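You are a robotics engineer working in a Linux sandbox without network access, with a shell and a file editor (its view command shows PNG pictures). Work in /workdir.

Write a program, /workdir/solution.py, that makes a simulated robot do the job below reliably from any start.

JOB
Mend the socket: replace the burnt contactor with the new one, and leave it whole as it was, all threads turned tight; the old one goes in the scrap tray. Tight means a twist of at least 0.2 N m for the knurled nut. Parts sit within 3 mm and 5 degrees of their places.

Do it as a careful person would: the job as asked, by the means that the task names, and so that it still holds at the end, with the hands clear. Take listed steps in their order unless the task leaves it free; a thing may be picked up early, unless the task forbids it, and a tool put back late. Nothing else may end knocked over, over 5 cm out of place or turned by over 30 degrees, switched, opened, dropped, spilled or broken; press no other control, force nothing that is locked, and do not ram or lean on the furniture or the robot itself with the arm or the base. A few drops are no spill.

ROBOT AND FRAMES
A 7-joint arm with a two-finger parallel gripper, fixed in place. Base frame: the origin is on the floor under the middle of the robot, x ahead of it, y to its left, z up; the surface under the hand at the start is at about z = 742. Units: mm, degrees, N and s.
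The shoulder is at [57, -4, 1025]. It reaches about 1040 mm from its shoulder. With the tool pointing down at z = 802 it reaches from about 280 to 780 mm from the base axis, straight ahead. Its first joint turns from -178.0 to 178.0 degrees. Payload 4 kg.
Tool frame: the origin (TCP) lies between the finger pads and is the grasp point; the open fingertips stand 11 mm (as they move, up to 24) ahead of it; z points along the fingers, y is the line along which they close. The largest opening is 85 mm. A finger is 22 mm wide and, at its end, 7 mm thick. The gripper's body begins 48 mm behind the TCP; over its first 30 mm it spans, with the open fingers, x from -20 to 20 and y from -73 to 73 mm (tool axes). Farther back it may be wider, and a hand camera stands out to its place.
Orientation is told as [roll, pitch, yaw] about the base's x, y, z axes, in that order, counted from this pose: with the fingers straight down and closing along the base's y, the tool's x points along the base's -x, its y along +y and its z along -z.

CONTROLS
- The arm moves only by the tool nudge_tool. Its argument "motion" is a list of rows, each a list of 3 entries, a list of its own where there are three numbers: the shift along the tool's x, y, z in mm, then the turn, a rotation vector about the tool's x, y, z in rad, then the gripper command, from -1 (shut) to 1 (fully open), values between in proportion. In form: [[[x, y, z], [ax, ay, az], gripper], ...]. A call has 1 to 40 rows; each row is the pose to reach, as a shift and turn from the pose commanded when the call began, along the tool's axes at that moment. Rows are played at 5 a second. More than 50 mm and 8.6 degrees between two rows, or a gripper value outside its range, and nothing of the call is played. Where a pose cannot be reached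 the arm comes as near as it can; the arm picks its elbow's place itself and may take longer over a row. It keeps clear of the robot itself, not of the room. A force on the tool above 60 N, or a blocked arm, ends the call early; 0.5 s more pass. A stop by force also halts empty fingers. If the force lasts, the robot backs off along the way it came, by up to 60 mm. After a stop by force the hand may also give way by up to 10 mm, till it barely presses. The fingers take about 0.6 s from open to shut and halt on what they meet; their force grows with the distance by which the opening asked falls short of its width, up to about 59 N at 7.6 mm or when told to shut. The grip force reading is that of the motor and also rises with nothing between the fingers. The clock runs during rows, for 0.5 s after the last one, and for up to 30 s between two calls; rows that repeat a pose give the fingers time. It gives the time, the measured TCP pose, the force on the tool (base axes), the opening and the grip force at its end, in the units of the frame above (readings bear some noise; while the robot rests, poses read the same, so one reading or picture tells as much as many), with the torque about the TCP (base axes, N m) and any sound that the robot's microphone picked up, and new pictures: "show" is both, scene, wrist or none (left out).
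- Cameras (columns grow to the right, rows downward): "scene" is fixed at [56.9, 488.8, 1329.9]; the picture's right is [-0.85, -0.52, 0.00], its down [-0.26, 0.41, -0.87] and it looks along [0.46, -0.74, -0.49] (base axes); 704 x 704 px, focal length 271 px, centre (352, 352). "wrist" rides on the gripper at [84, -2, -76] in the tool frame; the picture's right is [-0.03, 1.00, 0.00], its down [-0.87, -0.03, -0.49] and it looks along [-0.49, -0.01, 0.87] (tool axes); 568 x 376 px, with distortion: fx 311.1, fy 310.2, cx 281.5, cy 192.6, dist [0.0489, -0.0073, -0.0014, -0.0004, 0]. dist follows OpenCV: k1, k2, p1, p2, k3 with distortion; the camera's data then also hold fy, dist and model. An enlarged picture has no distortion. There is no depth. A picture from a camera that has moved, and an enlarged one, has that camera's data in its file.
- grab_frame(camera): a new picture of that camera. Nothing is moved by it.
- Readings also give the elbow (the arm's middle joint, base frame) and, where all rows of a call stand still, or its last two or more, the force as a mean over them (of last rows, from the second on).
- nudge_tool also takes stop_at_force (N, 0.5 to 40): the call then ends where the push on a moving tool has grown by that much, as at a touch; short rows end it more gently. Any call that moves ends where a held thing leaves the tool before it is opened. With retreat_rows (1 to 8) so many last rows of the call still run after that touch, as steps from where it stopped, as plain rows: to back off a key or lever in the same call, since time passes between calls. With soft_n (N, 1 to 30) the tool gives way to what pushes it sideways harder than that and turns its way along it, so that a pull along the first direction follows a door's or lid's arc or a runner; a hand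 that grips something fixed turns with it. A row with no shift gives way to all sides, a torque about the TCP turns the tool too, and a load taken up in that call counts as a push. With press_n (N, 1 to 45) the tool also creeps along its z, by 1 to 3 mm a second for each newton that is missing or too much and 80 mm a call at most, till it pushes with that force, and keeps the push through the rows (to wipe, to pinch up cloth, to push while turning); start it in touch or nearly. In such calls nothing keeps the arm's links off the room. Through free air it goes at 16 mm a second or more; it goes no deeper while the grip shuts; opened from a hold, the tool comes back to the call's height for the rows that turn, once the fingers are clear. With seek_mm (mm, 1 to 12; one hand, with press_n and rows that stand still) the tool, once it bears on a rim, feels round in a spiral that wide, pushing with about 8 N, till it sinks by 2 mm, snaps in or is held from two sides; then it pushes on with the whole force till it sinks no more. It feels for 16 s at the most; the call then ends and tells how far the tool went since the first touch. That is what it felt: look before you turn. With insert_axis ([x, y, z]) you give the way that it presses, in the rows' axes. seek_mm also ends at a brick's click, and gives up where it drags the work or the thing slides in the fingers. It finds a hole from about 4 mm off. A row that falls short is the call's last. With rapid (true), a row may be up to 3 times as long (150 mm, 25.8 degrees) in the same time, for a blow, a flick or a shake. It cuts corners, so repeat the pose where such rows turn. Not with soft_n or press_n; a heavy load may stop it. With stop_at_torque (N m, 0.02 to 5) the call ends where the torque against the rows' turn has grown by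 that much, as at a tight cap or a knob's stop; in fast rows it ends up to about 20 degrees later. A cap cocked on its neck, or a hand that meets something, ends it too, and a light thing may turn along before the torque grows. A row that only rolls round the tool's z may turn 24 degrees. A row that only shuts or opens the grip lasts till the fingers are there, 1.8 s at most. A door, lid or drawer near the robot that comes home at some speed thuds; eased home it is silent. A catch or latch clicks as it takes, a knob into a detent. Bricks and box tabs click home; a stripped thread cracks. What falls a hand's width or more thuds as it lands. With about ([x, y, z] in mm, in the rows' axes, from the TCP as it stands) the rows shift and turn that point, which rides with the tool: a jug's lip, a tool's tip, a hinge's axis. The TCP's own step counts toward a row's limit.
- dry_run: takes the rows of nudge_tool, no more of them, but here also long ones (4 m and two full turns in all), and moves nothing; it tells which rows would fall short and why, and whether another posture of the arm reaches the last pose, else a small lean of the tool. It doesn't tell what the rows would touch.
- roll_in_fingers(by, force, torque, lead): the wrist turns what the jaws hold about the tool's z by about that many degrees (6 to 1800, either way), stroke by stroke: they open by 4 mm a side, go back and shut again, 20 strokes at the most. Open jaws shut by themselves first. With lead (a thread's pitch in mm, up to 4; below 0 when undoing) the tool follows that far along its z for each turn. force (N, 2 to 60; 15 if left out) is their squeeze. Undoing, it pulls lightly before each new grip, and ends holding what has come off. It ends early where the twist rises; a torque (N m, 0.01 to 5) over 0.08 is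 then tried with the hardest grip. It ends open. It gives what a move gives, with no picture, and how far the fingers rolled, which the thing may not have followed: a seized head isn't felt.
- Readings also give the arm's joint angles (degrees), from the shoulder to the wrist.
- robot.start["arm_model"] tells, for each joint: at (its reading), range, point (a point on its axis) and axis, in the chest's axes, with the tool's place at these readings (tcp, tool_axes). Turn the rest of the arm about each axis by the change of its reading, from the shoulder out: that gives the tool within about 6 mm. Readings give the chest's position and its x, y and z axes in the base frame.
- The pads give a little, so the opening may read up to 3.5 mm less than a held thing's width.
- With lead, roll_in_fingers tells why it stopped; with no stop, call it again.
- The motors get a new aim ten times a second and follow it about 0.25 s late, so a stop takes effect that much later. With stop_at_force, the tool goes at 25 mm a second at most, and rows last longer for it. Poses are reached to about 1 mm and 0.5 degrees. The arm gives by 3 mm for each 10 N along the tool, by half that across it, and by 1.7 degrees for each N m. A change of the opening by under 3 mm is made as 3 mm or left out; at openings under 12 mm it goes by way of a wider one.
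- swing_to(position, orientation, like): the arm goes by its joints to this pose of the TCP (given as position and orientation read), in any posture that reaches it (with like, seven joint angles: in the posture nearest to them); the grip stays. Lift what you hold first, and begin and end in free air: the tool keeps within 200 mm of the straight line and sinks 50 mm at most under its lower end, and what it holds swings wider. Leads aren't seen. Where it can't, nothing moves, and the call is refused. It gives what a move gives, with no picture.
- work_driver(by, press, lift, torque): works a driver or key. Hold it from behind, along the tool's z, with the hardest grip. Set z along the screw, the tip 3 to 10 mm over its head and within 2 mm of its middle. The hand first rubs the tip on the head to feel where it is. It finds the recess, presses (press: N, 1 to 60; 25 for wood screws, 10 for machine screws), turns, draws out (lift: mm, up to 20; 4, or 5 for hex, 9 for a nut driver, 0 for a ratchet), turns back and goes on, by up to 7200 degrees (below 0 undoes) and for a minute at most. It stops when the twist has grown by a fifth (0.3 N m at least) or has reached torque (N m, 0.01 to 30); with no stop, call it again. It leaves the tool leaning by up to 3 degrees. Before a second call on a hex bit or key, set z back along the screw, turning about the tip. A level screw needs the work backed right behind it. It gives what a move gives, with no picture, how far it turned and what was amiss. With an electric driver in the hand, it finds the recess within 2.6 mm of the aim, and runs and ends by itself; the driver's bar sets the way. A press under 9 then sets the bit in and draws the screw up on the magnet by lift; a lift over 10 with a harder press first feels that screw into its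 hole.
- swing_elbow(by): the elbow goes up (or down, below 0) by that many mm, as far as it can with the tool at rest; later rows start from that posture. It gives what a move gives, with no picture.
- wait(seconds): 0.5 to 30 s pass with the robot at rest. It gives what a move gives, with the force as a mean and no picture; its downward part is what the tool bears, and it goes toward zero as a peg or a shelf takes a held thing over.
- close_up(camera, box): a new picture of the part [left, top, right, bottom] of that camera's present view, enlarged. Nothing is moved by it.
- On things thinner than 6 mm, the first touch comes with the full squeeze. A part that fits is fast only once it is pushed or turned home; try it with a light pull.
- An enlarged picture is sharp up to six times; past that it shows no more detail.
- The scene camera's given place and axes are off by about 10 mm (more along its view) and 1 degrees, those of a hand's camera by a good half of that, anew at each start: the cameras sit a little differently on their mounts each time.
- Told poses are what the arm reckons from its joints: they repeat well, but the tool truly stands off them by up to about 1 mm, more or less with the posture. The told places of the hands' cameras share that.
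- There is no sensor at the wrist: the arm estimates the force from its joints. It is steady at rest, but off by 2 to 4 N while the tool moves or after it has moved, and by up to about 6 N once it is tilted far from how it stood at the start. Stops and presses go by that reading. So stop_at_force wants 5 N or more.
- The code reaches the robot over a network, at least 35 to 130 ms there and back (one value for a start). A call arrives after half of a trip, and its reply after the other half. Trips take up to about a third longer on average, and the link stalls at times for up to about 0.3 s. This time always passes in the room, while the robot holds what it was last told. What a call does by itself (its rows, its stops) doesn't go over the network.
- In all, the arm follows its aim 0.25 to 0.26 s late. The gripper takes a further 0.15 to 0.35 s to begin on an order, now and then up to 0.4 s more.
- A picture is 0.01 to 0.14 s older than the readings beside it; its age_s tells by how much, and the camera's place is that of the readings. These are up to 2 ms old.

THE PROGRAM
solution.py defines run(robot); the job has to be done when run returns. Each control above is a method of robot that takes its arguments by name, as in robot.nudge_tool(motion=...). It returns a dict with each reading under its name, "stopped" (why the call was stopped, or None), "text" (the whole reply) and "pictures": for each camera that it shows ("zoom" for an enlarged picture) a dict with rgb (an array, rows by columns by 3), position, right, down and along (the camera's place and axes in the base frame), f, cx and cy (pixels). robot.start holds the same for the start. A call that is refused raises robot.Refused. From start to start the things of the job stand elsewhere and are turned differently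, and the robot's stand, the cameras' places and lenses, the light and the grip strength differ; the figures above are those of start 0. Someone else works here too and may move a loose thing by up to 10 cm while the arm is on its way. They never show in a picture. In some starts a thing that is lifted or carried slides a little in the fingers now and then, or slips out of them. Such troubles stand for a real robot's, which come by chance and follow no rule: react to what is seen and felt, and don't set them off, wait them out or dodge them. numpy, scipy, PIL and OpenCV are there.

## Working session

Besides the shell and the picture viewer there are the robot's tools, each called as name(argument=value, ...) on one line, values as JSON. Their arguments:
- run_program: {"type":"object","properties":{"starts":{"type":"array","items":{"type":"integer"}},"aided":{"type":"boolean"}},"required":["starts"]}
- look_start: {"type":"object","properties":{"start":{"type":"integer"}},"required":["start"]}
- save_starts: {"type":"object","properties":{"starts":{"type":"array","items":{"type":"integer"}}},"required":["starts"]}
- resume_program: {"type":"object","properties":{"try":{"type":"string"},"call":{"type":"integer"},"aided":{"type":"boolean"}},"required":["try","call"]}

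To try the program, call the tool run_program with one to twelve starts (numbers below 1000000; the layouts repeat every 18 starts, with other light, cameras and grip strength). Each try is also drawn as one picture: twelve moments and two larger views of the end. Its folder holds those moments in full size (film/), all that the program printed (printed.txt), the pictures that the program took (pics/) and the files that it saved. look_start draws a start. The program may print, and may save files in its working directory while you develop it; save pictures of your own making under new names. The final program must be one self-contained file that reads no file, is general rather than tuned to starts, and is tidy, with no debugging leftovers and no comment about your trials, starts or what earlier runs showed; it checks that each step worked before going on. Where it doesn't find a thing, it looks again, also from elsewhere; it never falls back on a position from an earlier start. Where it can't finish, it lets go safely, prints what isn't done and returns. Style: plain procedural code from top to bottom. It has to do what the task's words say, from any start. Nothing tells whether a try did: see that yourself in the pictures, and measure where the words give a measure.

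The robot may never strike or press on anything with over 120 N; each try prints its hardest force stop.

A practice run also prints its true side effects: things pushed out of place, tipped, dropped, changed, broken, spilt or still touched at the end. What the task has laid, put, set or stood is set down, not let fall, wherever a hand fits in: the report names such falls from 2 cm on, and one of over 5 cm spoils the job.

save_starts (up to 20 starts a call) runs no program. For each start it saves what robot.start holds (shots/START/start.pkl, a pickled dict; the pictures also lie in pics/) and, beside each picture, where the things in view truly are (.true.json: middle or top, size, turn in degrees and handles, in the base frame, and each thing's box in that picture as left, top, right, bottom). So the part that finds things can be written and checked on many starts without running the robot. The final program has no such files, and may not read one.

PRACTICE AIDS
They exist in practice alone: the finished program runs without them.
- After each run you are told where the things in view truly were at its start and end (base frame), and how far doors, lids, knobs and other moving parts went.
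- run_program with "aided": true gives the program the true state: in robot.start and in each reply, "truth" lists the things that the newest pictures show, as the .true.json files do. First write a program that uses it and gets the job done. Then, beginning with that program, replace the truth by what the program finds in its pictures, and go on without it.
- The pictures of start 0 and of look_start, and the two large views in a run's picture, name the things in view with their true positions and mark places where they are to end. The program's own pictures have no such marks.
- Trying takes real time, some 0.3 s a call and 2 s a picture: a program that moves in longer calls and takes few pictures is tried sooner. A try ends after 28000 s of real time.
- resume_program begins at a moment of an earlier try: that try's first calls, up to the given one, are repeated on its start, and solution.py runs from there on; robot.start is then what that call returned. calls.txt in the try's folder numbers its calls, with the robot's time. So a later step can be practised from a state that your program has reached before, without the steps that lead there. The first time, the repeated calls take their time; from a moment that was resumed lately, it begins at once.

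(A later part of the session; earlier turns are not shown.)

View /tmp/m.png

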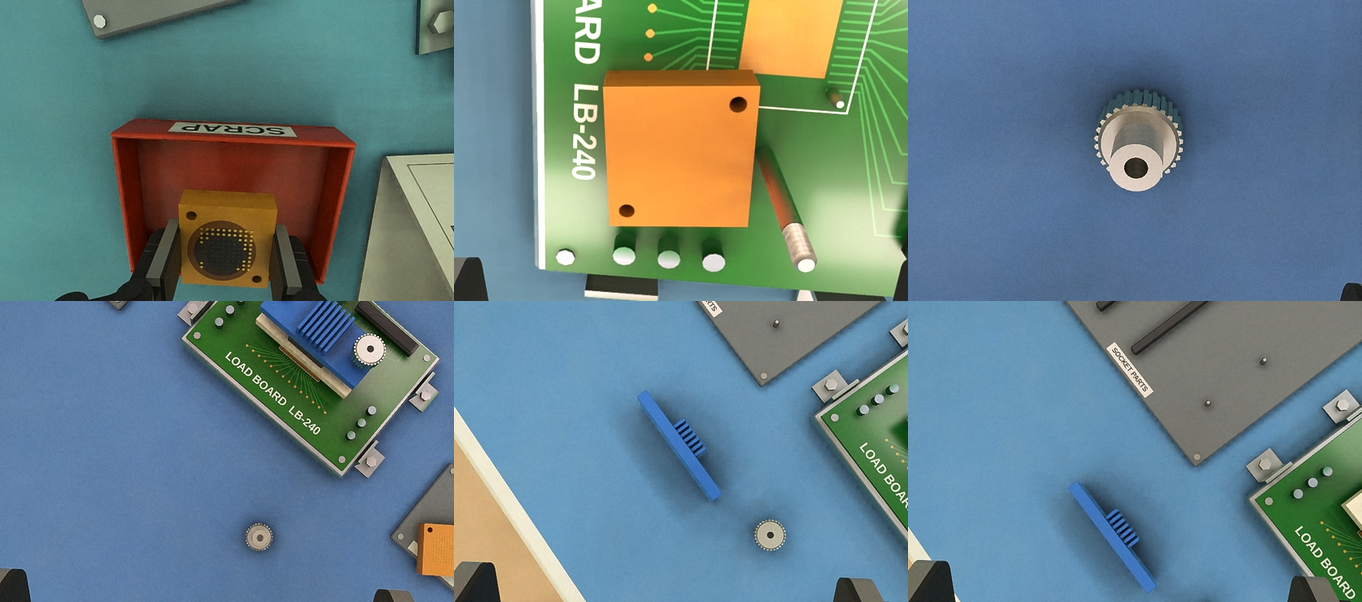

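```bash
cd /workdir; ls; ls dev; wc -l dev/*.py; cat dev/a_head.py dev/b_vision.py
```

```text
dev
pics
runs
shots
solution.py
start0
L
_resume.py
a_head.py
b_vision.py
base.py
base2.py
build.sh
c_motion.py
d_find.py
e_job.py
ed.py
lib.py
mont.py
resume.py
t1.py
t2.py
t3.py
t4.py
t5.py
t6.py
t7.py
v0.py
z_dev.py
   17 dev/_resume.py
  145 dev/a_head.py
  276 dev/b_vision.py
   58 dev/base.py
   64 dev/base2.py
  169 dev/c_motion.py
  253 dev/d_find.py
  391 dev/e_job.py
   10 dev/ed.py
   22 dev/lib.py
   12 dev/mont.py
   17 dev/resume.py
   11 dev/t1.py
   17 dev/t2.py
   29 dev/t3.py
   20 dev/t4.py
   36 dev/t5.py
    6 dev/t6.py
   12 dev/t7.py
   64 dev/v0.py
   64 dev/z_dev.py
 1693 total
"""Mend the test socket: swap the burnt contactor for the new one.

The socket is a stack on a fixed load board: contactor (on two dowels), guide frame (on two
studs), pusher block (in the frame's window), finned bridge (on the studs), two knurled nuts.

Lengths are in mm and angles in degrees. A pose is a pair (point, rotation matrix). A part's own
frame has its origin in the middle of its foot, x along its length and z up. The board's frame
has its origin under the contactor, x along the studs and y away from the robot. Sizes are
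nominal; the scale of the socket at hand is measured and multiplies them.
"""
from itertools import combinations

import cv2
import numpy as np
from scipy.optimize import least_squares
from scipy.spatial.transform import Rotation

# The robot
BENCH_ABOUT = 742.0                       # rough height of the bench, for the first look only
TOOL_DOWN = np.diag([-1.0, 1.0, -1.0])    # the tool's axes at orientation [0, 0, 0]
SHOULDER = np.array([60.0, 0.0, 1025.0])
ARM_LENGTH = 733.0                        # shoulder to wrist, all but stretched
HAND_LENGTH = 309.5                       # wrist to TCP
WRIST_RANGE = (15.0, 345.0)               # the tool's yaw, counted from the arm's bearing
STROKE = (30.0, 330.0)                    # the part of that range used to turn a nut
CAMERA_BLOCK = np.array([[x, y, -58.0] for x in (40, 75, 110) for y in (-45, 0, 45)])
UP = np.array([0.0, 0.0, 1.0])

# The socket
BOARD_HEIGHT = 22.0
STUD_X = 43.0
FIN_TOP = 58.0
NUT_TOP = 73.0
PITCH = 1.0
THREAD_LENGTH = 7.0
TIGHT = 0.5                               # N m; well over the 0.2 asked and over the reading's noise
GOLD_PADS = np.array([[x, -42.0, 0.0] for x in np.linspace(-50, 50, 14)])
BOARD_BOXES = [[(-101, -73, -22), (101, 73, 0)],      # the board,
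               [(-92, -62, 0), (92, 70, 13)],         # what is soldered on it,
               [(-120, -60, -22), (120, 60, -8)],     # its brackets,
               [(-47, -4, 0), (47, 4, 58)]]           # the studs
TRAY_HEIGHT = 29.0
TRAY_FLOOR = 4.0

# size; height of the foot over the board when seated; depth of the fit; height of the
# fingertips over the foot in a grasp; the turn after which the part looks the same again
SHAPES = {
    "contactor": dict(size=(50, 46, 14), seat=0, depth=9, tips=3, repeat=180),
    "frame": dict(size=(110, 50, 10), seat=14, depth=42, tips=1.5, repeat=180),
    "pusher": dict(size=(42, 42, 19), seat=17, depth=7, tips=9, repeat=90),
    "bridge": dict(size=(110, 44, 22), seat=36, depth=20, tips=1.5, repeat=180),
    "nut": dict(size=(26.5, 26.5, 27), seat=46, depth=4, tips=14.5, repeat=15),
}

# How far a fit may move a part: three shifts and three turns, about the part's own axes
FREE = [5, 5, 5, 5, 5, 5]
RESTING = [5, 5, 0.05, 0.03, 0.03, 5]

# Where a part is tried, one after another, when it lands on the rim of its seat
FEELING = [(0, 0), (0, 0), (1.2, 0), (-1.2, 0), (0, 1.1), (0, -1.1), (2.4, 0), (-2.4, 0),
           (1.2, 1.1), (-1.2, -1.1), (1.2, -1.1), (-1.2, 1.1)]

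arm = {}      # commanded pose and opening, last readings, the hand camera's mount and its error
world = {}    # the board's pose, the socket's scale, the bench's height, the tray, the parts


class GiveUp(Exception):
    """The job cannot go on; the message tells what was seen."""


# ---------------------------------------------------------------- geometry

def turn(axis, degrees):
    return Rotation.from_euler(axis, degrees, degrees=True).as_matrix()


def turn_by(vector):
    return Rotation.from_rotvec(vector, degrees=True).as_matrix()


def wrap(angle, period=360.0):
    return (angle + period / 2) % period - period / 2


def heading(vector):
    return float(np.degrees(np.arctan2(vector[1], vector[0])))


def lean(rotation):
    return float(np.degrees(np.arccos(np.clip(rotation[2, 2], -1, 1))))


def chain(outer, inner):
    return outer[0] + outer[1] @ inner[0], outer[1] @ inner[1]


def inverse(pose):
    return -pose[1].T @ pose[0], pose[1].T


def raised(pose, by):
    return pose[0] + by * UP, pose[1]


def at_height(point, height):
    return np.array([point[0], point[1], height])


def flat_distance(first, second):
    return np.linalg.norm((first - second)[..., :2], axis=-1)


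def placed(pose, nominal_points):
    """Where points of a part or of the board lie when it has this pose."""
    return pose[0] + world["scale"] * np.asarray(nominal_points, float) @ pose[1].T


def lattice(xs, ys, zs):
    return np.stack(np.meshgrid(xs, ys, zs), -1).reshape(-1, 3).astype(float)


def steps(half, step):
    count = int(half / step)
    return np.arange(-count, count + 1) * step


def corners(shape):
    length, width, height = SHAPES[shape]["size"]
    return lattice([-length / 2, length / 2], [-width / 2, width / 2], [0, height])


def tip_reach(opening):
    """How far the fingertips stand ahead of the TCP."""
    return float(np.interp(opening, [0, 28, 40, 50, 65, 85], [24, 23.9, 22.9, 21.2, 17.9, 11.2]))


def hand_blocks(opening):
    """Corners of convex blocks that hold the fingers and their links, in the tool's frame."""
    inner, tip = opening / 2, tip_reach(opening)
    finger = np.vstack([lattice([-11, 11], [inner, inner + 7], [tip]),
                        lattice([-11, 11], [inner, inner + 14], [tip - 8, tip - 38])])
    links = np.vstack([lattice([-14, 14], [inner + 2, inner + 20], [tip - 34]),
                       lattice([-20, 20], [inner + 2, inner + 34], [tip - 48]),
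                       lattice([-20, 20], [8, inner + 38], [-60])])
    return [block * [1, side, 1] for block in (finger, links) for side in (1, -1)]
# ---------------------------------------------------------------- pictures

def read_pose(reply):
    return np.array(reply["position"], float), turn("xyz", reply["orientation"]) @ TOOL_DOWN


def told_camera(picture):
    axes = np.column_stack([picture["right"], picture["down"], picture["along"]])
    return np.array(picture["position"], float), Rotation.from_matrix(axes).as_matrix()


def corrected(camera, error):
    return chain(camera, (error[:3], turn_by(error[3:6])))


def project(view, points):
    local = (points - view["camera"][0]) @ view["camera"][1]
    return local[..., :2] / np.maximum(local[..., 2:], 1.0) * view["f"] + view["centre"]


def on_level(view, pixels, height):
    """The points at this height that show at these pixels."""
    flat = (np.atleast_2d(pixels) - view["centre"]) / view["f"]
    rays = np.column_stack([flat, np.ones(len(flat))]) @ view["camera"][1].T
    return view["camera"][0] + rays * (height - view["camera"][0][2]) / np.minimum(rays[:, 2:], -0.05)


def sample(image, pixels):
    """Values of an image at an array of pixels; zero outside it."""
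    grid = pixels.astype(np.float32).reshape(-1, pixels.shape[-2], 2)
    values = cv2.remap(image, grid, None, cv2.INTER_LINEAR)
    return values.reshape(pixels.shape[:-1] + image.shape[2:])


def silhouette(view, points):
    mask = np.zeros(view["image"].shape[:2], np.uint8)
    hull = cv2.convexHull(np.clip(project(view, points), -2e4, 2e4).round().astype(np.int32))
    return cv2.fillConvexPoly(mask, hull, 1) > 0


def make_view(picture, reply):
    """A picture with its corrected camera, the tool's pose, and the pixels free of fingers."""
    told = told_camera(picture)
    view = dict(image=cv2.GaussianBlur(picture["rgb"].astype(np.float32), (0, 0), 0.7),
                told=told, camera=corrected(told, arm["camera error"]), tool=read_pose(reply),
                f=picture["f"], centre=np.array([picture["cx"], picture["cy"]]))
    clear = np.zeros(view["image"].shape[:2], np.float32)
    clear[1:-1, 1:-1] = 1
    for block in hand_blocks(reply["opening"]):
        clear[silhouette(view, view["tool"][0] + block @ view["tool"][1].T)] = 0
    view["clear"] = cv2.erode(clear, np.ones((7, 7), np.uint8))
    return view


def pixels_per_mm(view, point):
    return view["f"] / max((point - view["camera"][0]) @ view["camera"][1][:, 2], 30.0)


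def largest_patch(mask, closing):
    """Pixels of the largest connected patch of a mask."""
    mask = cv2.morphologyEx(mask.astype(np.uint8), cv2.MORPH_OPEN, np.ones((3, 3), np.uint8))
    mask = cv2.morphologyEx(mask, cv2.MORPH_CLOSE, np.ones((closing, closing), np.uint8))
    count, labels, stats, _ = cv2.connectedComponentsWithStats(mask)
    if count < 2:
        return np.zeros((0, 2))
    return np.argwhere(labels == 1 + np.argmax(stats[1:, cv2.CC_STAT_AREA]))[:, ::-1].astype(float)


def find_discs(view, around, span, radius, sign):
    """Level discs near a point, lighter (sign 1) or darker (-1) than their ground; best first."""
    cell = radius / 6
    offsets = steps(span + 2.2 * radius, cell)
    points = around + lattice(offsets, offsets, [0]).reshape(len(offsets), len(offsets), 3)
    pixels = project(view, points)
    disc = (np.hypot(*np.mgrid[-13:14, -13:14]) < 6).astype(np.float32)
    match = sign * cv2.matchTemplate(sample(view["image"], pixels)[..., 0],
                                     cv2.GaussianBlur(disc, (0, 0), 1.2), cv2.TM_CCOEFF_NORMED)
    seen = cv2.erode(sample(view["clear"], pixels), np.ones((17, 17), np.uint8))[13:-13, 13:-13]
    peaks = (match == cv2.dilate(match, np.ones((13, 13), np.uint8))) & (match > 0.75) & (seen > 0.9)
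    found = []
    for row, column in np.argwhere(peaks[1:-1, 1:-1]) + 1:
        shift = [peak_offset(*match[row, column - 1:column + 2]),
                 peak_offset(*match[row - 1:row + 2, column]), 0]
        found.append((match[row, column], points[row + 13, column + 13] + cell * np.array(shift)))
    return [point for _, point in sorted(found, key=lambda item: -item[0])]


def peak_offset(before, peak, after):
    return np.clip(0.5 * (before - after) / np.minimum(before - 2 * peak + after, -1e-6), -1, 1)


# ---------------------------------------------------------------- edge models of the parts

def line(start, end, spacing):
    start, end = np.array(start, float), np.array(end, float)
    length = np.linalg.norm(end - start)
    count = max(2, int(length / spacing))
    points = start + np.outer((np.arange(count) + 0.5) / count, end - start)
    return np.hstack([points, np.tile((end - start) / length, (count, 1))])


def rectangle(half_x, half_y, z, spacing=3.0):
    x, y = half_x - 0.7, half_y - 0.7
    return np.vstack([line((-x, side * half_y, z), (x, side * half_y, z), spacing) for side in (-1, 1)]
                     + [line((side * half_x, -y, z), (side * half_x, y, z), spacing) for side in (-1, 1)])


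def circle(x, y, z, radius, count):
    angles = np.arange(count) * 2 * np.pi / count
    cos, sin, zero = np.cos(angles), np.sin(angles), np.zeros(count)
    return np.column_stack([x + radius * cos, y + radius * sin, z + zero, -sin, cos, zero])


# Rows of point and direction along the edges that show in a picture
EDGES = {
    "contactor": np.vstack([rectangle(25, 23, 14, 2), rectangle(25, 23, 0, 5),
                            circle(-19, -17, 14, 2.55, 20), circle(19, 17, 14, 2.55, 20)]),
    "frame": np.vstack([rectangle(55, 25, 10), rectangle(16.5, 16.5, 10), rectangle(55, 25, 0, 6),
                        circle(-STUD_X, 0, 10, 3.55, 20), circle(STUD_X, 0, 10, 3.55, 20)]),
    "pusher": np.vstack([rectangle(21, 21, 18, 1.5), rectangle(21, 21, 8, 1.5)]
                        + [line((x, y, 8), (x, y, 18), 1.2) for x in (-20.8, 20.8) for y in (-20.8, 20.8)]),
    "bridge": np.vstack([rectangle(54.8, 21.85, 10), rectangle(54.8, 21.85, 0, 6),
                         circle(-STUD_X, 0, 10, 3.55, 20), circle(STUD_X, 0, 10, 3.55, 20)]
                        + [line((x + side, -18, 22), (x + side, 18, 22), 7)
                           for x in range(-15, 16, 5) for side in (-1.3, 1.3)]),
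    "nut": np.vstack([circle(0, 0, 27, 3.0, 30), circle(0, 0, 27, 11.3, 40)]),
}

# Boxes (least and greatest corner) that hide a part's own edges
SOLIDS = {
    "contactor": [[(-25, -23, 0), (25, 23, 14)]],
    "frame": [[(-55, -25, 0), (55, 25, 10)]],
    "pusher": [[(-20.8, -20.8, 8), (20.8, 20.8, 18)]],
    "bridge": [[(-55, -22, 0), (55, 22, 10)], [(-16.3, -19.5, 10), (16.3, 19.5, 22)]],
    "nut": [[(-12, -12, 14), (12, 12, 27)]],
}

# Where a part's colour is read: four points on its face, then four about its middle
COLOUR_SPOTS = {
    "contactor": np.vstack([lattice([-22.5, 22.5], [-9, 9], [14]), lattice([-3, 3], [-3, 3], [14])]),
    "frame": np.vstack([lattice([-33, -24], [-12, 12], [10]), lattice([-3, 3], [-3, 3], [10])]),
    "pusher": np.vstack([lattice([-13, 13], [-13, 13], [19]), lattice([-3, 3], [-3, 3], [19])]),
    "bridge": np.vstack([lattice([-28, 28], [-12, 12], [10]), lattice([-5, 5], [-5, 5], [22])]),
    "nut": np.vstack([lattice([-5, 5], [-5, 5], [27]), lattice([-0.5, 0.5], [-0.5, 0.5], [27])]),
}


def visible_edges(view, shape, pose):
    """The rows of a part's edge model that it does not hide itself; of the black pusher, the outline."""
    edges = EDGES[shape]
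    sight = pose[1].T @ (view["camera"][0] - pose[0]) / world["scale"] - edges[:, :3] + 1e-9
    hidden = np.zeros(len(edges), bool)
    for least, greatest in np.array(SOLIDS[shape], float):
        first, second = (least + 0.05 - edges[:, :3]) / sight, (greatest - 0.05 - edges[:, :3]) / sight
        leave = np.maximum(first, second).min(1)
        hidden |= (np.minimum(first, second).max(1) < leave) & ((leave > 0) | (shape == "pusher"))
    return edges[~hidden]


def colour_fits(view, part, points, rotation):
    """For each of several places: has the picture this part's colours there?"""
    pixels = project(view, points[:, None] + placed((0, rotation), COLOUR_SPOTS[part["shape"]]))
    seen = sample(view["clear"], pixels)[..., None] + 1e-6
    colours = sample(view["image"], pixels) * seen
    face = colours[:, :4].sum(1) / seen[:, :4].sum(1) + 1
    middle = colours[:, 4:].sum(1) / seen[:, 4:].sum(1) + 1
    red, green, blue = face.T
    dark_middle = middle[:, 0] < 0.65 * red
    if part["shape"] == "contactor":
        return (red > 1.05 * green) & (red > 1.6 * blue) & (dark_middle == part["burnt"])
    if part["shape"] == "frame":
        return (red > 0.95 * blue) & (red > 0.75 * green) & (green > 0.7 * red) & (green > 60)
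    if part["shape"] == "pusher":
        return (face.max(1) < 130) & (face.max(1) < 1.6 * face.min(1) + 6)
    if part["shape"] == "bridge":
        return (blue > 1.2 * red) & (blue > 1.05 * green)
    return dark_middle & (face.max(1) < 1.9 * face.min(1))


def guess_poses(view, part, points, rotations, spacing, count):
    """Of all these places and turns, the few where the part's edges best match the picture's."""
    sigma = max(0.5, 0.5 * spacing * pixels_per_mm(view, points.mean(0)))
    smooth = cv2.GaussianBlur(np.log(view["image"] + 25), (0, 0), sigma)
    across, down = (cv2.Sobel(smooth, cv2.CV_32F, *way, scale=sigma / 8) for way in ((1, 0), (0, 1)))
    weight = view["clear"] / ((across ** 2 + down ** 2).sum(2) + 0.04 ** 2)
    field = np.dstack([(down ** 2 - across ** 2).sum(2), -2 * (across * down).sum(2)]) * weight[..., None]
    scored = []
    for rotation in rotations:
        for batch in np.array_split(points, len(points) // 8000 + 1):
            batch = batch[colour_fits(view, part, batch, rotation)]
            if not len(batch):
                continue
            edges = visible_edges(view, part["shape"], (batch.mean(0), rotation))
            if len(edges) < 20:
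                continue
            spots = batch[:, None] + placed((0, rotation), edges[:, :3])
            pixels = project(view, spots)
            x, y = np.moveaxis(project(view, spots + edges[:, 3:] @ rotation.T) - pixels, 2, 0)
            seen = sample(field, pixels)
            scores = ((seen[..., 0] * (x * x - y * y) + seen[..., 1] * 2 * x * y) / (x * x + y * y + 1e-9)).mean(1)
            scored += [(scores[i], batch[i], rotation) for i in np.argsort(-scores)[:60]]
    best = []
    for _, point, rotation in sorted(scored, key=lambda item: -item[0]):
        outline = placed((point, rotation), corners(part["shape"]))
        if all(np.abs(outline - placed(pose, corners(part["shape"]))).max() > 2.5 * spacing for pose in best):
            best.append((point, rotation))
            if len(best) == count:
                break
    return best


def match_edges(view, shape, pose, span):
    """Model points, their normals in the picture, the nearby picture edges, and which are real."""
    edges = visible_edges(view, shape, pose)
    if len(edges):
        edges = edges[sample(view["clear"], project(view, placed(pose, edges[:, :3]))) > 0.9]
    if not len(edges):
        return edges[:, :3], np.zeros((0, 2)), np.zeros((0, 2)), np.zeros(0, bool)
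    spots = placed(pose, edges[:, :3])
    pixels = project(view, spots)
    along = project(view, spots + 0.1 * edges[:, 3:] @ pose[1].T) - pixels
    along /= np.linalg.norm(along, axis=1, keepdims=True) + 1e-9
    normals = along[:, ::-1] * [1, -1]
    reach = max(2.5, span * pixels_per_mm(view, spots.mean(0)))
    offsets = steps(reach + 1.5, 0.5)
    across = pixels[:, None] + offsets[:, None] * normals[:, None]
    profile = 25 + np.mean([sample(view["image"], across + shift * along[:, None]) for shift in range(-2, 3)], axis=0)
    profile /= profile.mean((1, 2), keepdims=True)
    slope = np.linalg.norm(profile[:, 4:] - profile[:, :-4], axis=2)
    inner, offsets = slope[:, 1:-1], offsets[3:-3]
    peaks = (inner >= slope[:, :-2]) & (inner >= slope[:, 2:]) & (sample(view["clear"], across)[:, 3:-3] > 0.5)
    merit = peaks * inner / (inner + 0.25) * np.exp(-(offsets / reach) ** 2)
    rows, best = np.arange(len(edges)), merit.argmax(1)
    shift = offsets[best] + 0.5 * peak_offset(*(slope[rows, best + i] for i in range(3)))
    return edges[:, :3], normals, pixels + shift[:, None] * normals, peaks[rows, best] & (inner[rows, best] > 0.06)


def fit_pose(views, shape, guess, slack):
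    """Pull a pose onto the pictures' edges. Gives it, and the share of the edges that agree.

    slack is how far the guess may be off: three shifts, then three turns, about its own axes.
    """
    def pose_at(change):
        return chain(guess, (change[:3], turn_by(change[3:])))

    def misses(change):
        pose = pose_at(change)
        return np.concatenate([((project(view, placed(pose, points)) - found) * normals).sum(1)
                               for view, (points, normals, found, _) in zip(views, matches)])

    change, prior = np.zeros(6), np.diag(1 / np.array(slack, float) ** 2)
    zoom = pixels_per_mm(views[-1], guess[0])
    for span in (2.0, 1.4, 1.0, 0.7, 0.5):
        matches = [match_edges(view, shape, pose_at(change), span) for view in views]
        real = np.concatenate([match[3] for match in matches])
        if real.sum() < 20:
            return guess, 0.0
        for _ in range(3):
            miss = misses(change)
            slopes = np.column_stack([(misses(change + nudge) - miss) / 0.01 for nudge in 0.01 * np.eye(6)])
            weighted = slopes.T * real * 0.5 / (1 + (miss / max(0.6, 0.3 * span * zoom)) ** 2)
            change = change - np.linalg.solve(weighted @ slopes + prior, weighted @ miss + prior @ change)
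    agree = real & (np.abs(misses(change)) < max(0.9, 0.35 * zoom))
    return pose_at(change), float(agree.sum() / max(len(agree), 0.3 * len(EDGES[shape])))


def best_pose(view, part, points, rotations, spacing, slack, count=3):
    """The part's pose near one of these places and turns, and its quality from 0 to 1."""
    best = None, 0.0
    for guess in guess_poses(view, part, points, rotations, spacing, count):
        pose, quality = fit_pose([view], part["shape"], guess, slack)
        if quality > best[1] + 0.02 and colour_fits(view, part, pose[0][None], pose[1])[0]:
            best = pose, quality
    return best
```

```bash
cd /workdir; cat dev/c_motion.py dev/d_find.py
```

```text
# ---------------------------------------------------------------- moving the hand

def upright(yaw):
    return turn("z", yaw) @ TOOL_DOWN


def bearing(point):
    return heading(point - SHOULDER)


def polar(way, radius, height):
    return at_height(SHOULDER + turn("z", way) @ [radius, 0, 0], height)


def wrist_angle(pose):
    return (heading(pose[1][:, 1]) - 90 - bearing(pose[0])) % 360


def headroom(pose):
    """How far the hand can rise from a pose before the arm is stretched."""
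    wrist = pose[0] - HAND_LENGTH * pose[1][:, 2] - SHOULDER
    spare = ARM_LENGTH ** 2 - wrist[0] ** 2 - wrist[1] ** 2
    return np.sign(spare) * np.sqrt(abs(spare)) - wrist[2]


def over(pose, by):
    return raised(pose, max(0.0, min(by, headroom(pose))))


def hand_pose():
    return read_pose(arm["reply"])


def holding():
    return arm["reply"]["opening"] > arm["opening"] + 2.5


def play(robot, poses, **options):
    """Send the tool through these poses. False if it was stopped on the way."""
    start, rows, last = arm["aim"], [], np.zeros(3)
    for pose in poses:
        shift, rotation = chain(inverse(start), pose)
        vector = Rotation.from_matrix(rotation).as_rotvec()
        if vector @ last < -1:
            vector *= 1 - 2 * np.pi / np.linalg.norm(vector)
        rows.append([shift.tolist(), vector.tolist(), arm["opening"] / 42.5 - 1])
        last = vector
    arm["reply"] = robot.nudge_tool(motion=rows, **options)
    arm["aim"] = poses[-1]
    if not arm["reply"]["stopped"]:
        return True
    arm["aim"], arm["aim exact"] = hand_pose(), False
    if "row's line" in arm["reply"]["text"]:
        way = poses[-1][0] - start[0]
        arm["aim"] = start[0] + way * ((hand_pose()[0] - start[0]) @ way) / (way @ way + 1e-9), start[1]
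    return False


def move(robot, goal, step=30.0, swivel=8.0, **options):
    """Go straight to a pose, turning the way round that the wrist allows. False if stopped."""
    start = arm["aim"]
    way = goal[0] - start[0]
    yaw = wrist_angle(goal) - wrist_angle(start) + wrap(bearing(goal[0]) - bearing(start[0]))
    tilt = Rotation.from_matrix((turn("z", yaw) @ start[1]).T @ goal[1]).as_rotvec(degrees=True)
    if np.linalg.norm(tilt) + np.linalg.norm(way[:2]) + np.linalg.norm(start[1][:2, 2]) > 1e-4:
        swivel = min(swivel, 8.0)
    turning = np.ceil((abs(yaw) + np.linalg.norm(tilt)) / swivel)
    count = int(max(1, turning, np.ceil(np.linalg.norm(way) / step)))
    poses = [(start[0] + share * way, turn("z", share * yaw) @ start[1] @ turn_by(share * tilt))
             for share in np.arange(1, count + 1) / count]
    return all(play(robot, poses[first:first + 40], **options) for first in range(0, count, 40))


def grip(robot, opening):
    opening = float(np.clip(opening, 0, 85))
    if abs(opening - arm["opening"]) > 0.5:
        arm["opening"] = opening
        play(robot, [arm["aim"]])


def swing(robot, pose):
    """Go to a pose by the joints, into the posture with the elbow up."""
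    orientation = Rotation.from_matrix(pose[1] @ TOOL_DOWN).as_euler("xyz", degrees=True)
    like = [bearing(pose[0]), 45, 0, 75, 0, 60, wrist_angle(pose) - 180]
    arm["reply"] = robot.swing_to(position=pose[0].tolist(), orientation=orientation.tolist(), like=like)
    arm["aim exact"] = not arm["reply"]["stopped"]
    arm["aim"] = pose if arm["aim exact"] else hand_pose()


def obstacles(apart_from=None):
    """Pose and nominal corners of a box round each thing that is known to stand on the bench."""
    boxes = [(world["board"], lattice(*np.transpose(box))) for box in BOARD_BOXES]
    boxes += [(part["pose"], corners(part["shape"])) for part in world["parts"]
              if part["pose"] and not part["hold"] and part is not apart_from]
    return boxes + ([world["tray"]] if "tray" in world else [])


def distance_to(obstacle, points):
    """How far points lie outside an obstacle; below zero inside it."""
    (origin, rotation), box = obstacle
    local = (points - origin) @ rotation
    beyond = np.maximum(world["scale"] * box.min(0) - local, local - world["scale"] * box.max(0))
    return np.linalg.norm(np.maximum(beyond, 0), axis=-1) + np.minimum(beyond.max(-1), 0)


def crossing_height(start, end):
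    """The least height of the TCP at which the hand and its load clear everything on a way."""
    if "board" not in world:
        return BENCH_ABOUT + 200
    height = world["bench"] + TRAY_HEIGHT
    for obstacle in obstacles():
        top = placed(*obstacle)[:, 2].max()
        nearest = distance_to(obstacle, np.linspace(at_height(start, top), at_height(end, top), 40)).min()
        height = max(height, top - 1.5 * max(0, nearest - 75))
    hang = [chain(part["hold"], (spot, np.eye(3)))[0][2] for part in world["parts"] if part["hold"]
            for spot in world["scale"] * corners(part["shape"])]
    return height + 12 + max(hang + [tip_reach(arm["opening"])])


def travel(robot, goal):
    """Rise, cross over whatever is in the way, and come down on a pose in free air."""
    start, loaded = arm["aim"], holding()
    route = [goal]
    if flat_distance(start[0], goal[0]) > 12 or abs(wrist_angle(goal) - wrist_angle(start)) > 12:
        height = crossing_height(start[0], goal[0])
        route = [over(start, height - start[0][2]), over(goal, height - goal[0][2]), goal]
    for index, pose in enumerate(route):
        if np.linalg.norm(pose[0] - arm["aim"][0]) + 100 * np.abs(pose[1] - arm["aim"][1]).max() > 0.1:
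            if not move(robot, pose):
                if loaded and not holding():
                    return
                raise GiveUp("the arm was stopped on its way: " + str(arm["reply"]["stopped"]))
        if index == 1 and not arm["aim exact"]:
            swing(robot, pose)


def shoot(robot, points, margin):
    """A picture from the hand's camera, enlarged to these points and a margin round them."""
    lens = dict(arm["lens"], camera=corrected(chain(hand_pose(), arm["mount"]), arm["camera error"]))
    pixels, size = project(lens, points), lens["size"]
    pad = margin * pixels_per_mm(lens, points.mean(0))
    low, high = np.clip(pixels.min(0) - pad, 0, size), np.clip(pixels.max(0) + pad, 0, size)
    half = size / 2 * np.clip(((high - low) / size).max(), 0.2, 1)
    middle = np.clip((low + high) / 2, half, size - half)
    box = np.concatenate([middle - half, middle + half]).round().astype(int).tolist()
    return make_view(robot.close_up(camera="wrist", box=box)["pictures"]["zoom"], arm["reply"])


def survey_pose(point):
    """The hand high up and tilted, so that its camera looks straight down past the fingers at a point."""
    way, radius = bearing(point), np.clip(flat_distance(point, SHOULDER) - 90, 400, 680)
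    return polar(way, radius, BENCH_ABOUT + 350), turn("xyz", [0, 30, way + 180]) @ TOOL_DOWN


def survey(robot, point, span):
    travel(robot, survey_pose(point))
    grip(robot, 85)
    return shoot(robot, point[None], span)


def wake(robot):
    """Take over the state of the arm and of its camera."""
    picture, tool = robot.start["pictures"]["wrist"], read_pose(robot.start)
    arm.update({"reply": robot.start, "aim": tool, "aim exact": False, "opening": 85.0,
                "camera error": np.zeros(6), "mount": chain(inverse(tool), told_camera(picture)),
                "lens": dict(f=picture["f"], centre=np.array([picture["cx"], picture["cy"]]),
                             size=np.array(picture["rgb"].shape[1::-1], float))})
    world.clear()
    world.update(scale=1.0, parts=[])
# ---------------------------------------------------------------- finding the socket

def nut_pair(view):
    """The tops of two bright discs with the blue bridge between them and green board beside."""
    for left, right in combinations(find_discs(view, at_height(view["camera"][0], BENCH_ABOUT + 95), 400, 12.5, 1), 2):
        if not 70 < np.linalg.norm(right - left) < 104:
            continue
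        if wrap(bearing(left) - bearing(right)) < 0:
            left, right = right, left
        pose = (left + right) / 2 - NUT_TOP * UP, turn("z", heading(right - left))
        bridge, board = (np.median(sample(view["image"], project(view, placed(pose, spots))), axis=0) for spots in
                         (lattice(steps(12, 2), [0], [FIN_TOP]), lattice(steps(70, 14), [-45, 45], [0])))
        if bridge[2] > 1.3 * bridge[0] and board.argmax() == 1:
            return left, right
    return None


def socket_marks(fit):
    """The holes in the nuts' tops, then the gold pads.

    fit holds the camera's error (6), the board's place (3) and yaw, the scale, and how far each
    nut stands over its seat.
    """
    nut_tops = [[-STUD_X, 0, NUT_TOP + fit[11]], [STUD_X, 0, NUT_TOP + fit[12]]]
    return fit[6:9] + fit[10] * np.vstack([nut_tops, GOLD_PADS]) @ turn("z", fit[9]).T


def fit_socket(views, guess, fin_top=None):
    """Fit the socket and the camera's error to several views, and to the felt top of the fins."""
    def misses(fit):
        marks = socket_marks(fit)
        seen = [(project(dict(view, camera=corrected(view["told"], fit)), marks[which]) - pixels).ravel() / 0.3
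                for view, which, pixels in sightings]
        felt = 0 if fin_top is None else (fit[8] + FIN_TOP * fit[10] - fin_top) / 0.1
        return np.concatenate(seen + [fit[:6] / [6, 6, 8, 0.7, 0.7, 0.7],
                                      (fit - guess)[6:] / [20, 20, 20, 5, 0.1, 3, 3], [felt]])

    fit = guess
    for span, count in ((22, 2), (5, 2), (2.5, None), (1.5, None)):
        sightings = []
        for view in views:
            view["camera"] = corrected(view["told"], fit)
            found = [find_discs(view, mark, span, *((3.0 * fit[10], -1) if index < 2 else (1.1 * fit[10], 1)))
                     for index, mark in enumerate(socket_marks(fit)[:count])]
            which = [index for index, discs in enumerate(found) if discs]
            if which:
                sightings.append((view, which, project(view, np.array([found[index][0] for index in which]))))
        fit = least_squares(misses, fit, loss="soft_l1", f_scale=2, x_scale="jac").x
    return fit, int((np.abs(misses(fit)[:-14]).reshape(-1, 2).max(1) < 3).sum())


def adopt(fit):
    arm["camera error"] = fit[:6]
    world.update(board=(fit[6:9], turn("z", fit[9])), scale=fit[10], bench=fit[8] - BOARD_HEIGHT * fit[10])


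def find_socket(robot):
    """Find the socket, measure it and the camera from all round, and feel its height."""
    ahead = bearing(hand_pose()[0])
    swing(robot, survey_pose(polar(ahead, 590, 0)))
    for radius, side in [(radius, side) for radius in (590, 720, 490) for side in (0, -30, 30, 60, -60, -90, 90)]:
        tops = nut_pair(survey(robot, polar(np.clip(ahead + side, -160, 160), radius, BENCH_ABOUT), 600))
        if tops:
            break
    else:
        raise GiveUp("the socket is nowhere in sight")
    middle, across = np.mean(tops, axis=0), tops[1] - tops[0]
    fit = np.concatenate([np.zeros(6), middle - NUT_TOP * UP, [heading(across), np.linalg.norm(across) / 86, 0, 0]])
    way, radius = bearing(middle), min(flat_distance(middle, SHOULDER), 660)
    views = []
    for angles in ((60, 150, 240, 330), (285, 195, 105)):
        for nearer, height, angle in [(70, 265, 180)] + [(0, 200, angle) for angle in angles]:
            travel(robot, (polar(way, radius - nearer, BENCH_ABOUT + height), upright(way + angle)))
            views.append(shoot(robot, socket_marks(fit), 22))
        fit, agreeing = fit_socket(views, fit)
        if agreeing >= 40:
            break
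    else:
        raise GiveUp("the views of the socket do not agree")
    adopt(fit)

    on_fins = placed(world["board"], [0, 0, FIN_TOP]) + tip_reach(0) * UP, upright(fit[9])
    move(robot, over(on_fins, 40))
    views.append(shoot(robot, socket_marks(fit), 12))
    grip(robot, 0)
    move(robot, raised(on_fins, 7))
    if move(robot, raised(on_fins, -8), step=1, stop_at_force=6):
        raise GiveUp("the fingers did not meet the bridge")
    fit, _ = fit_socket(views, fit, hand_pose()[0][2] - tip_reach(0))
    adopt(fit)
    move(robot, over(on_fins, 40))
    for part in world["parts"]:
        if part["fitted"]:
            part["pose"] = home(part)


def home(part):
    """A part's pose in the socket."""
    return placed(world["board"], [part["x"], 0, SHAPES[part["shape"]]["seat"]]), world["board"][1]


# ---------------------------------------------------------------- finding the tray and free room

def bench_places(first):
    """Places from which to look over the whole bench, the nearest to a point first."""
    places = placed(world["board"], lattice([-400, -200, 0, 200, 400], [-300, -130, 40], [-BOARD_HEIGHT]))
    return [at_height(first, world["bench"])] + sorted(places, key=lambda place: flat_distance(place, first))


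def tray_cells(view, around):
    """A grid on the bench; which cells are red from foot to rim height; which are in plain view."""
    red, green, blue = np.moveaxis(view["image"], 2, 0)
    mask = ((red > 2.2 * green) & (red > 1.8 * blue) & (red > 25)) * view["clear"]
    offsets = steps(240, 1)
    foot = at_height(around, world["bench"]) + lattice(offsets, offsets, [0]).reshape(len(offsets), -1, 3)
    low, high = project(view, foot), project(view, foot + TRAY_HEIGHT * UP)
    return [foot] + [sample(image, low) * sample(image, high) > 0.5 for image in (mask, view["clear"])]


def see_tray(view, around):
    """Note the red tray's place if its whole outline shows near a point."""
    foot, red, _ = tray_cells(view, around)
    cells = largest_patch(red, 7)
    if len(cells) < 4000:
        return False
    middle, (length, width), yaw = cv2.minAreaRect(cells.astype(np.float32))
    if length < width:
        length, width, yaw = width, length, yaw + 90
    if not (100 < length < 150 and 1.15 < length / width < 1.5):
        return False
    box = lattice([-length / 2, length / 2], [-width / 2, width / 2], [0, TRAY_HEIGHT]) / world["scale"]
    world["tray"] = (foot[0, 0] + [*middle, 0], turn("z", yaw)), box
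    return True


def tray_in_place(robot, part):
    """Looking past a held part: does the tray still stand where it was seen?"""
    view = shoot(robot, world["tray"][0][0][None], 600)
    view["clear"][silhouette(view, placed(chain(view["tool"], part["hold"]), corners(part["shape"])))] = 0
    foot, red, seen = tray_cells(view, world["tray"][0][0])
    outside = distance_to(world["tray"], foot + UP)
    expected, red = seen & (outside < 0), red & (outside < 15)
    return (expected & red).sum() > 0.75 * (expected | red).sum()


def find_tray(robot):
    first = world["tray"][0][0] if "tray" in world else placed(world["board"], [200, 0, 0])
    for place in bench_places(first):
        if see_tray(survey(robot, place, 200), place):
            return
    raise GiveUp("the scrap tray is nowhere in sight")


def free_spots(robot, part):
    """A few poses on the bare mat before the board, near the socket and with room all round."""
    view = survey(robot, placed(world["board"], [0, -190, -BOARD_HEIGHT]), 600)
    xs, ys = steps(360, 3), np.arange(-420, -50, 3)
    points = placed(world["board"], lattice(xs, ys, [-BOARD_HEIGHT])).reshape(len(ys), len(xs), 3)
    pixels = project(view, points)
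    colour, bare = np.log(sample(view["image"], pixels) + 20), sample(view["clear"], pixels) > 0.5
    tint = colour - colour.mean(2, keepdims=True)
    bare &= np.linalg.norm(tint - np.median(tint[bare], axis=0), axis=2) < 0.17
    bare &= cv2.morphologyEx(colour.mean(2), cv2.MORPH_GRADIENT, np.ones((3, 3), np.uint8)) < 0.2
    for obstacle in obstacles(part):
        bare &= distance_to(obstacle, points) > 3
    room = cv2.distanceTransform(np.pad(bare, 1).astype(np.uint8), cv2.DIST_L2, 5)[1:-1, 1:-1] * 3
    merit = np.minimum(room, 90) - 0.1 * flat_distance(points, home(part)[0])
    usable = (room > max(SHAPES[part["shape"]]["size"][0] / 2 + 12, 45)) & (flat_distance(points, SHOULDER) > 340)
    usable &= flat_distance(points, SHOULDER) < 660
    spots = []
    while usable.any() and len(spots) < 3:
        point = points[usable][merit[usable].argmax()]
        spots.append((point, world["board"][1]))
        usable &= flat_distance(points, point) > 90
    if not spots:
        raise GiveUp("there is no free room on the mat for the " + part["name"])
    return spots


# ---------------------------------------------------------------- finding a part

def plan_grasp(part):
    """The hand's pose for taking a part from above, and the width that it will hold."""
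    shape, best = SHAPES[part["shape"]], None
    length, width, _ = shape["size"]
    for angle in range(0, 360, 180 if length > 70 else min(90, shape["repeat"])):
        crosswise = angle % shape["repeat"] != 0
        span = world["scale"] * (length if crosswise else width)
        grasp = chain(part["pose"], ((shape["tips"] * world["scale"] + tip_reach(span)) * UP, upright(angle)))
        hand = grasp[0] + np.vstack(hand_blocks(span + 12) + [CAMERA_BLOCK]) @ grasp[1].T
        room = min(distance_to(obstacle, hand).min() for obstacle in obstacles(part))
        cost = 300 * crosswise + 60 * max(0, 6 - room) * (not part["fitted"])
        cost += abs(wrap(heading(grasp[1][:, 1]) - heading(world["board"][1][:, 1]))) / 2
        cost += 100 * (angle != 0 and part["shape"] not in ("contactor", "nut"))
        if WRIST_RANGE[0] < wrist_angle(grasp) < WRIST_RANGE[1] and (best is None or cost < best[0]):
            best = cost, grasp, span
    return best[1:]


def settle(view, part, pose):
    """Where a part lies flat on the bench or in its seat, its pose fitted to just that height."""
    near_home = flat_distance(pose[0], home(part)[0]) < 6
    level = home(part)[0][2] if near_home else world["bench"]
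    if lean(pose[1]) > 4 or abs(pose[0][2] - level) > 3:
        return pose
    flat = on_level(view, project(view, pose[0]), level)[0], turn("z", heading(pose[1][:, 0]))
    flat, quality = fit_pose([view], part["shape"], flat, RESTING)
    return flat if quality > fit_pose([view], part["shape"], pose, FREE)[1] - 0.1 else pose


def see_part(robot, part, guess):
    """Look for a part about a pose, from where the hand is. Notes its pose if it is there."""
    view = shoot(robot, placed(guess, corners(part["shape"])), 22)
    for reach, spacing, turning in ((5, 1, 4), (24, 2, 40)):
        points = guess[0] + lattice(steps(reach, spacing), steps(reach, spacing), [0])
        angles = [0] if part["shape"] == "nut" else steps(turning, 2 * spacing)
        pose, quality = best_pose(view, part, points, [turn("z", angle) @ guess[1] for angle in angles], spacing, FREE)
        if quality > 0.6:
            part["pose"] = settle(view, part, pose)
            return True
    return False


def look_at(robot, part, guess):
    """Bring the open hand over a pose and look for the part there."""
    grasp, _ = plan_grasp(dict(part, pose=guess))
    if headroom(grasp) < 15:
        return False
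    travel(robot, over(grasp, 55))
    grip(robot, 85)
    return see_part(robot, part, guess)


def locate(robot, part):
    """Find a part: where it was last seen, or else anywhere on the bench."""
    last, shape = part["pose"], part["shape"]
    part["pose"] = None
    if last and look_at(robot, part, last):
        return
    part["fitted"] = False
    point, rotation = last or (placed(world["board"], [130, -140, 0]), world["board"][1])
    angles = [0] if shape == "nut" else steps(SHAPES[shape]["repeat"] / 2, 400 / SHAPES[shape]["size"][0])
    rotations = [turn("z", heading(rotation[:, 0]) + angle) for angle in angles]
    for place in bench_places(point):
        view = survey(robot, place, 150)
        points = place + lattice(steps(180, 3), steps(180, 3), [0])
        on_board = distance_to(obstacles()[0], points) < 1
        points[on_board, 2] = world["board"][0][2]
        fits = [fit_pose([view], shape, guess, [5, 5, 3, 2, 2, 5]) for guess in guess_poses(view, part, points, rotations, 3, 5)]
        for pose, quality in sorted(fits, key=lambda fit: -fit[1])[:2]:
            if quality > 0.5 and look_at(robot, part, (pose[0], turn("z", heading(pose[1][:, 0])))):
                return
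    raise GiveUp("the %s is nowhere in sight" % part["name"])
```

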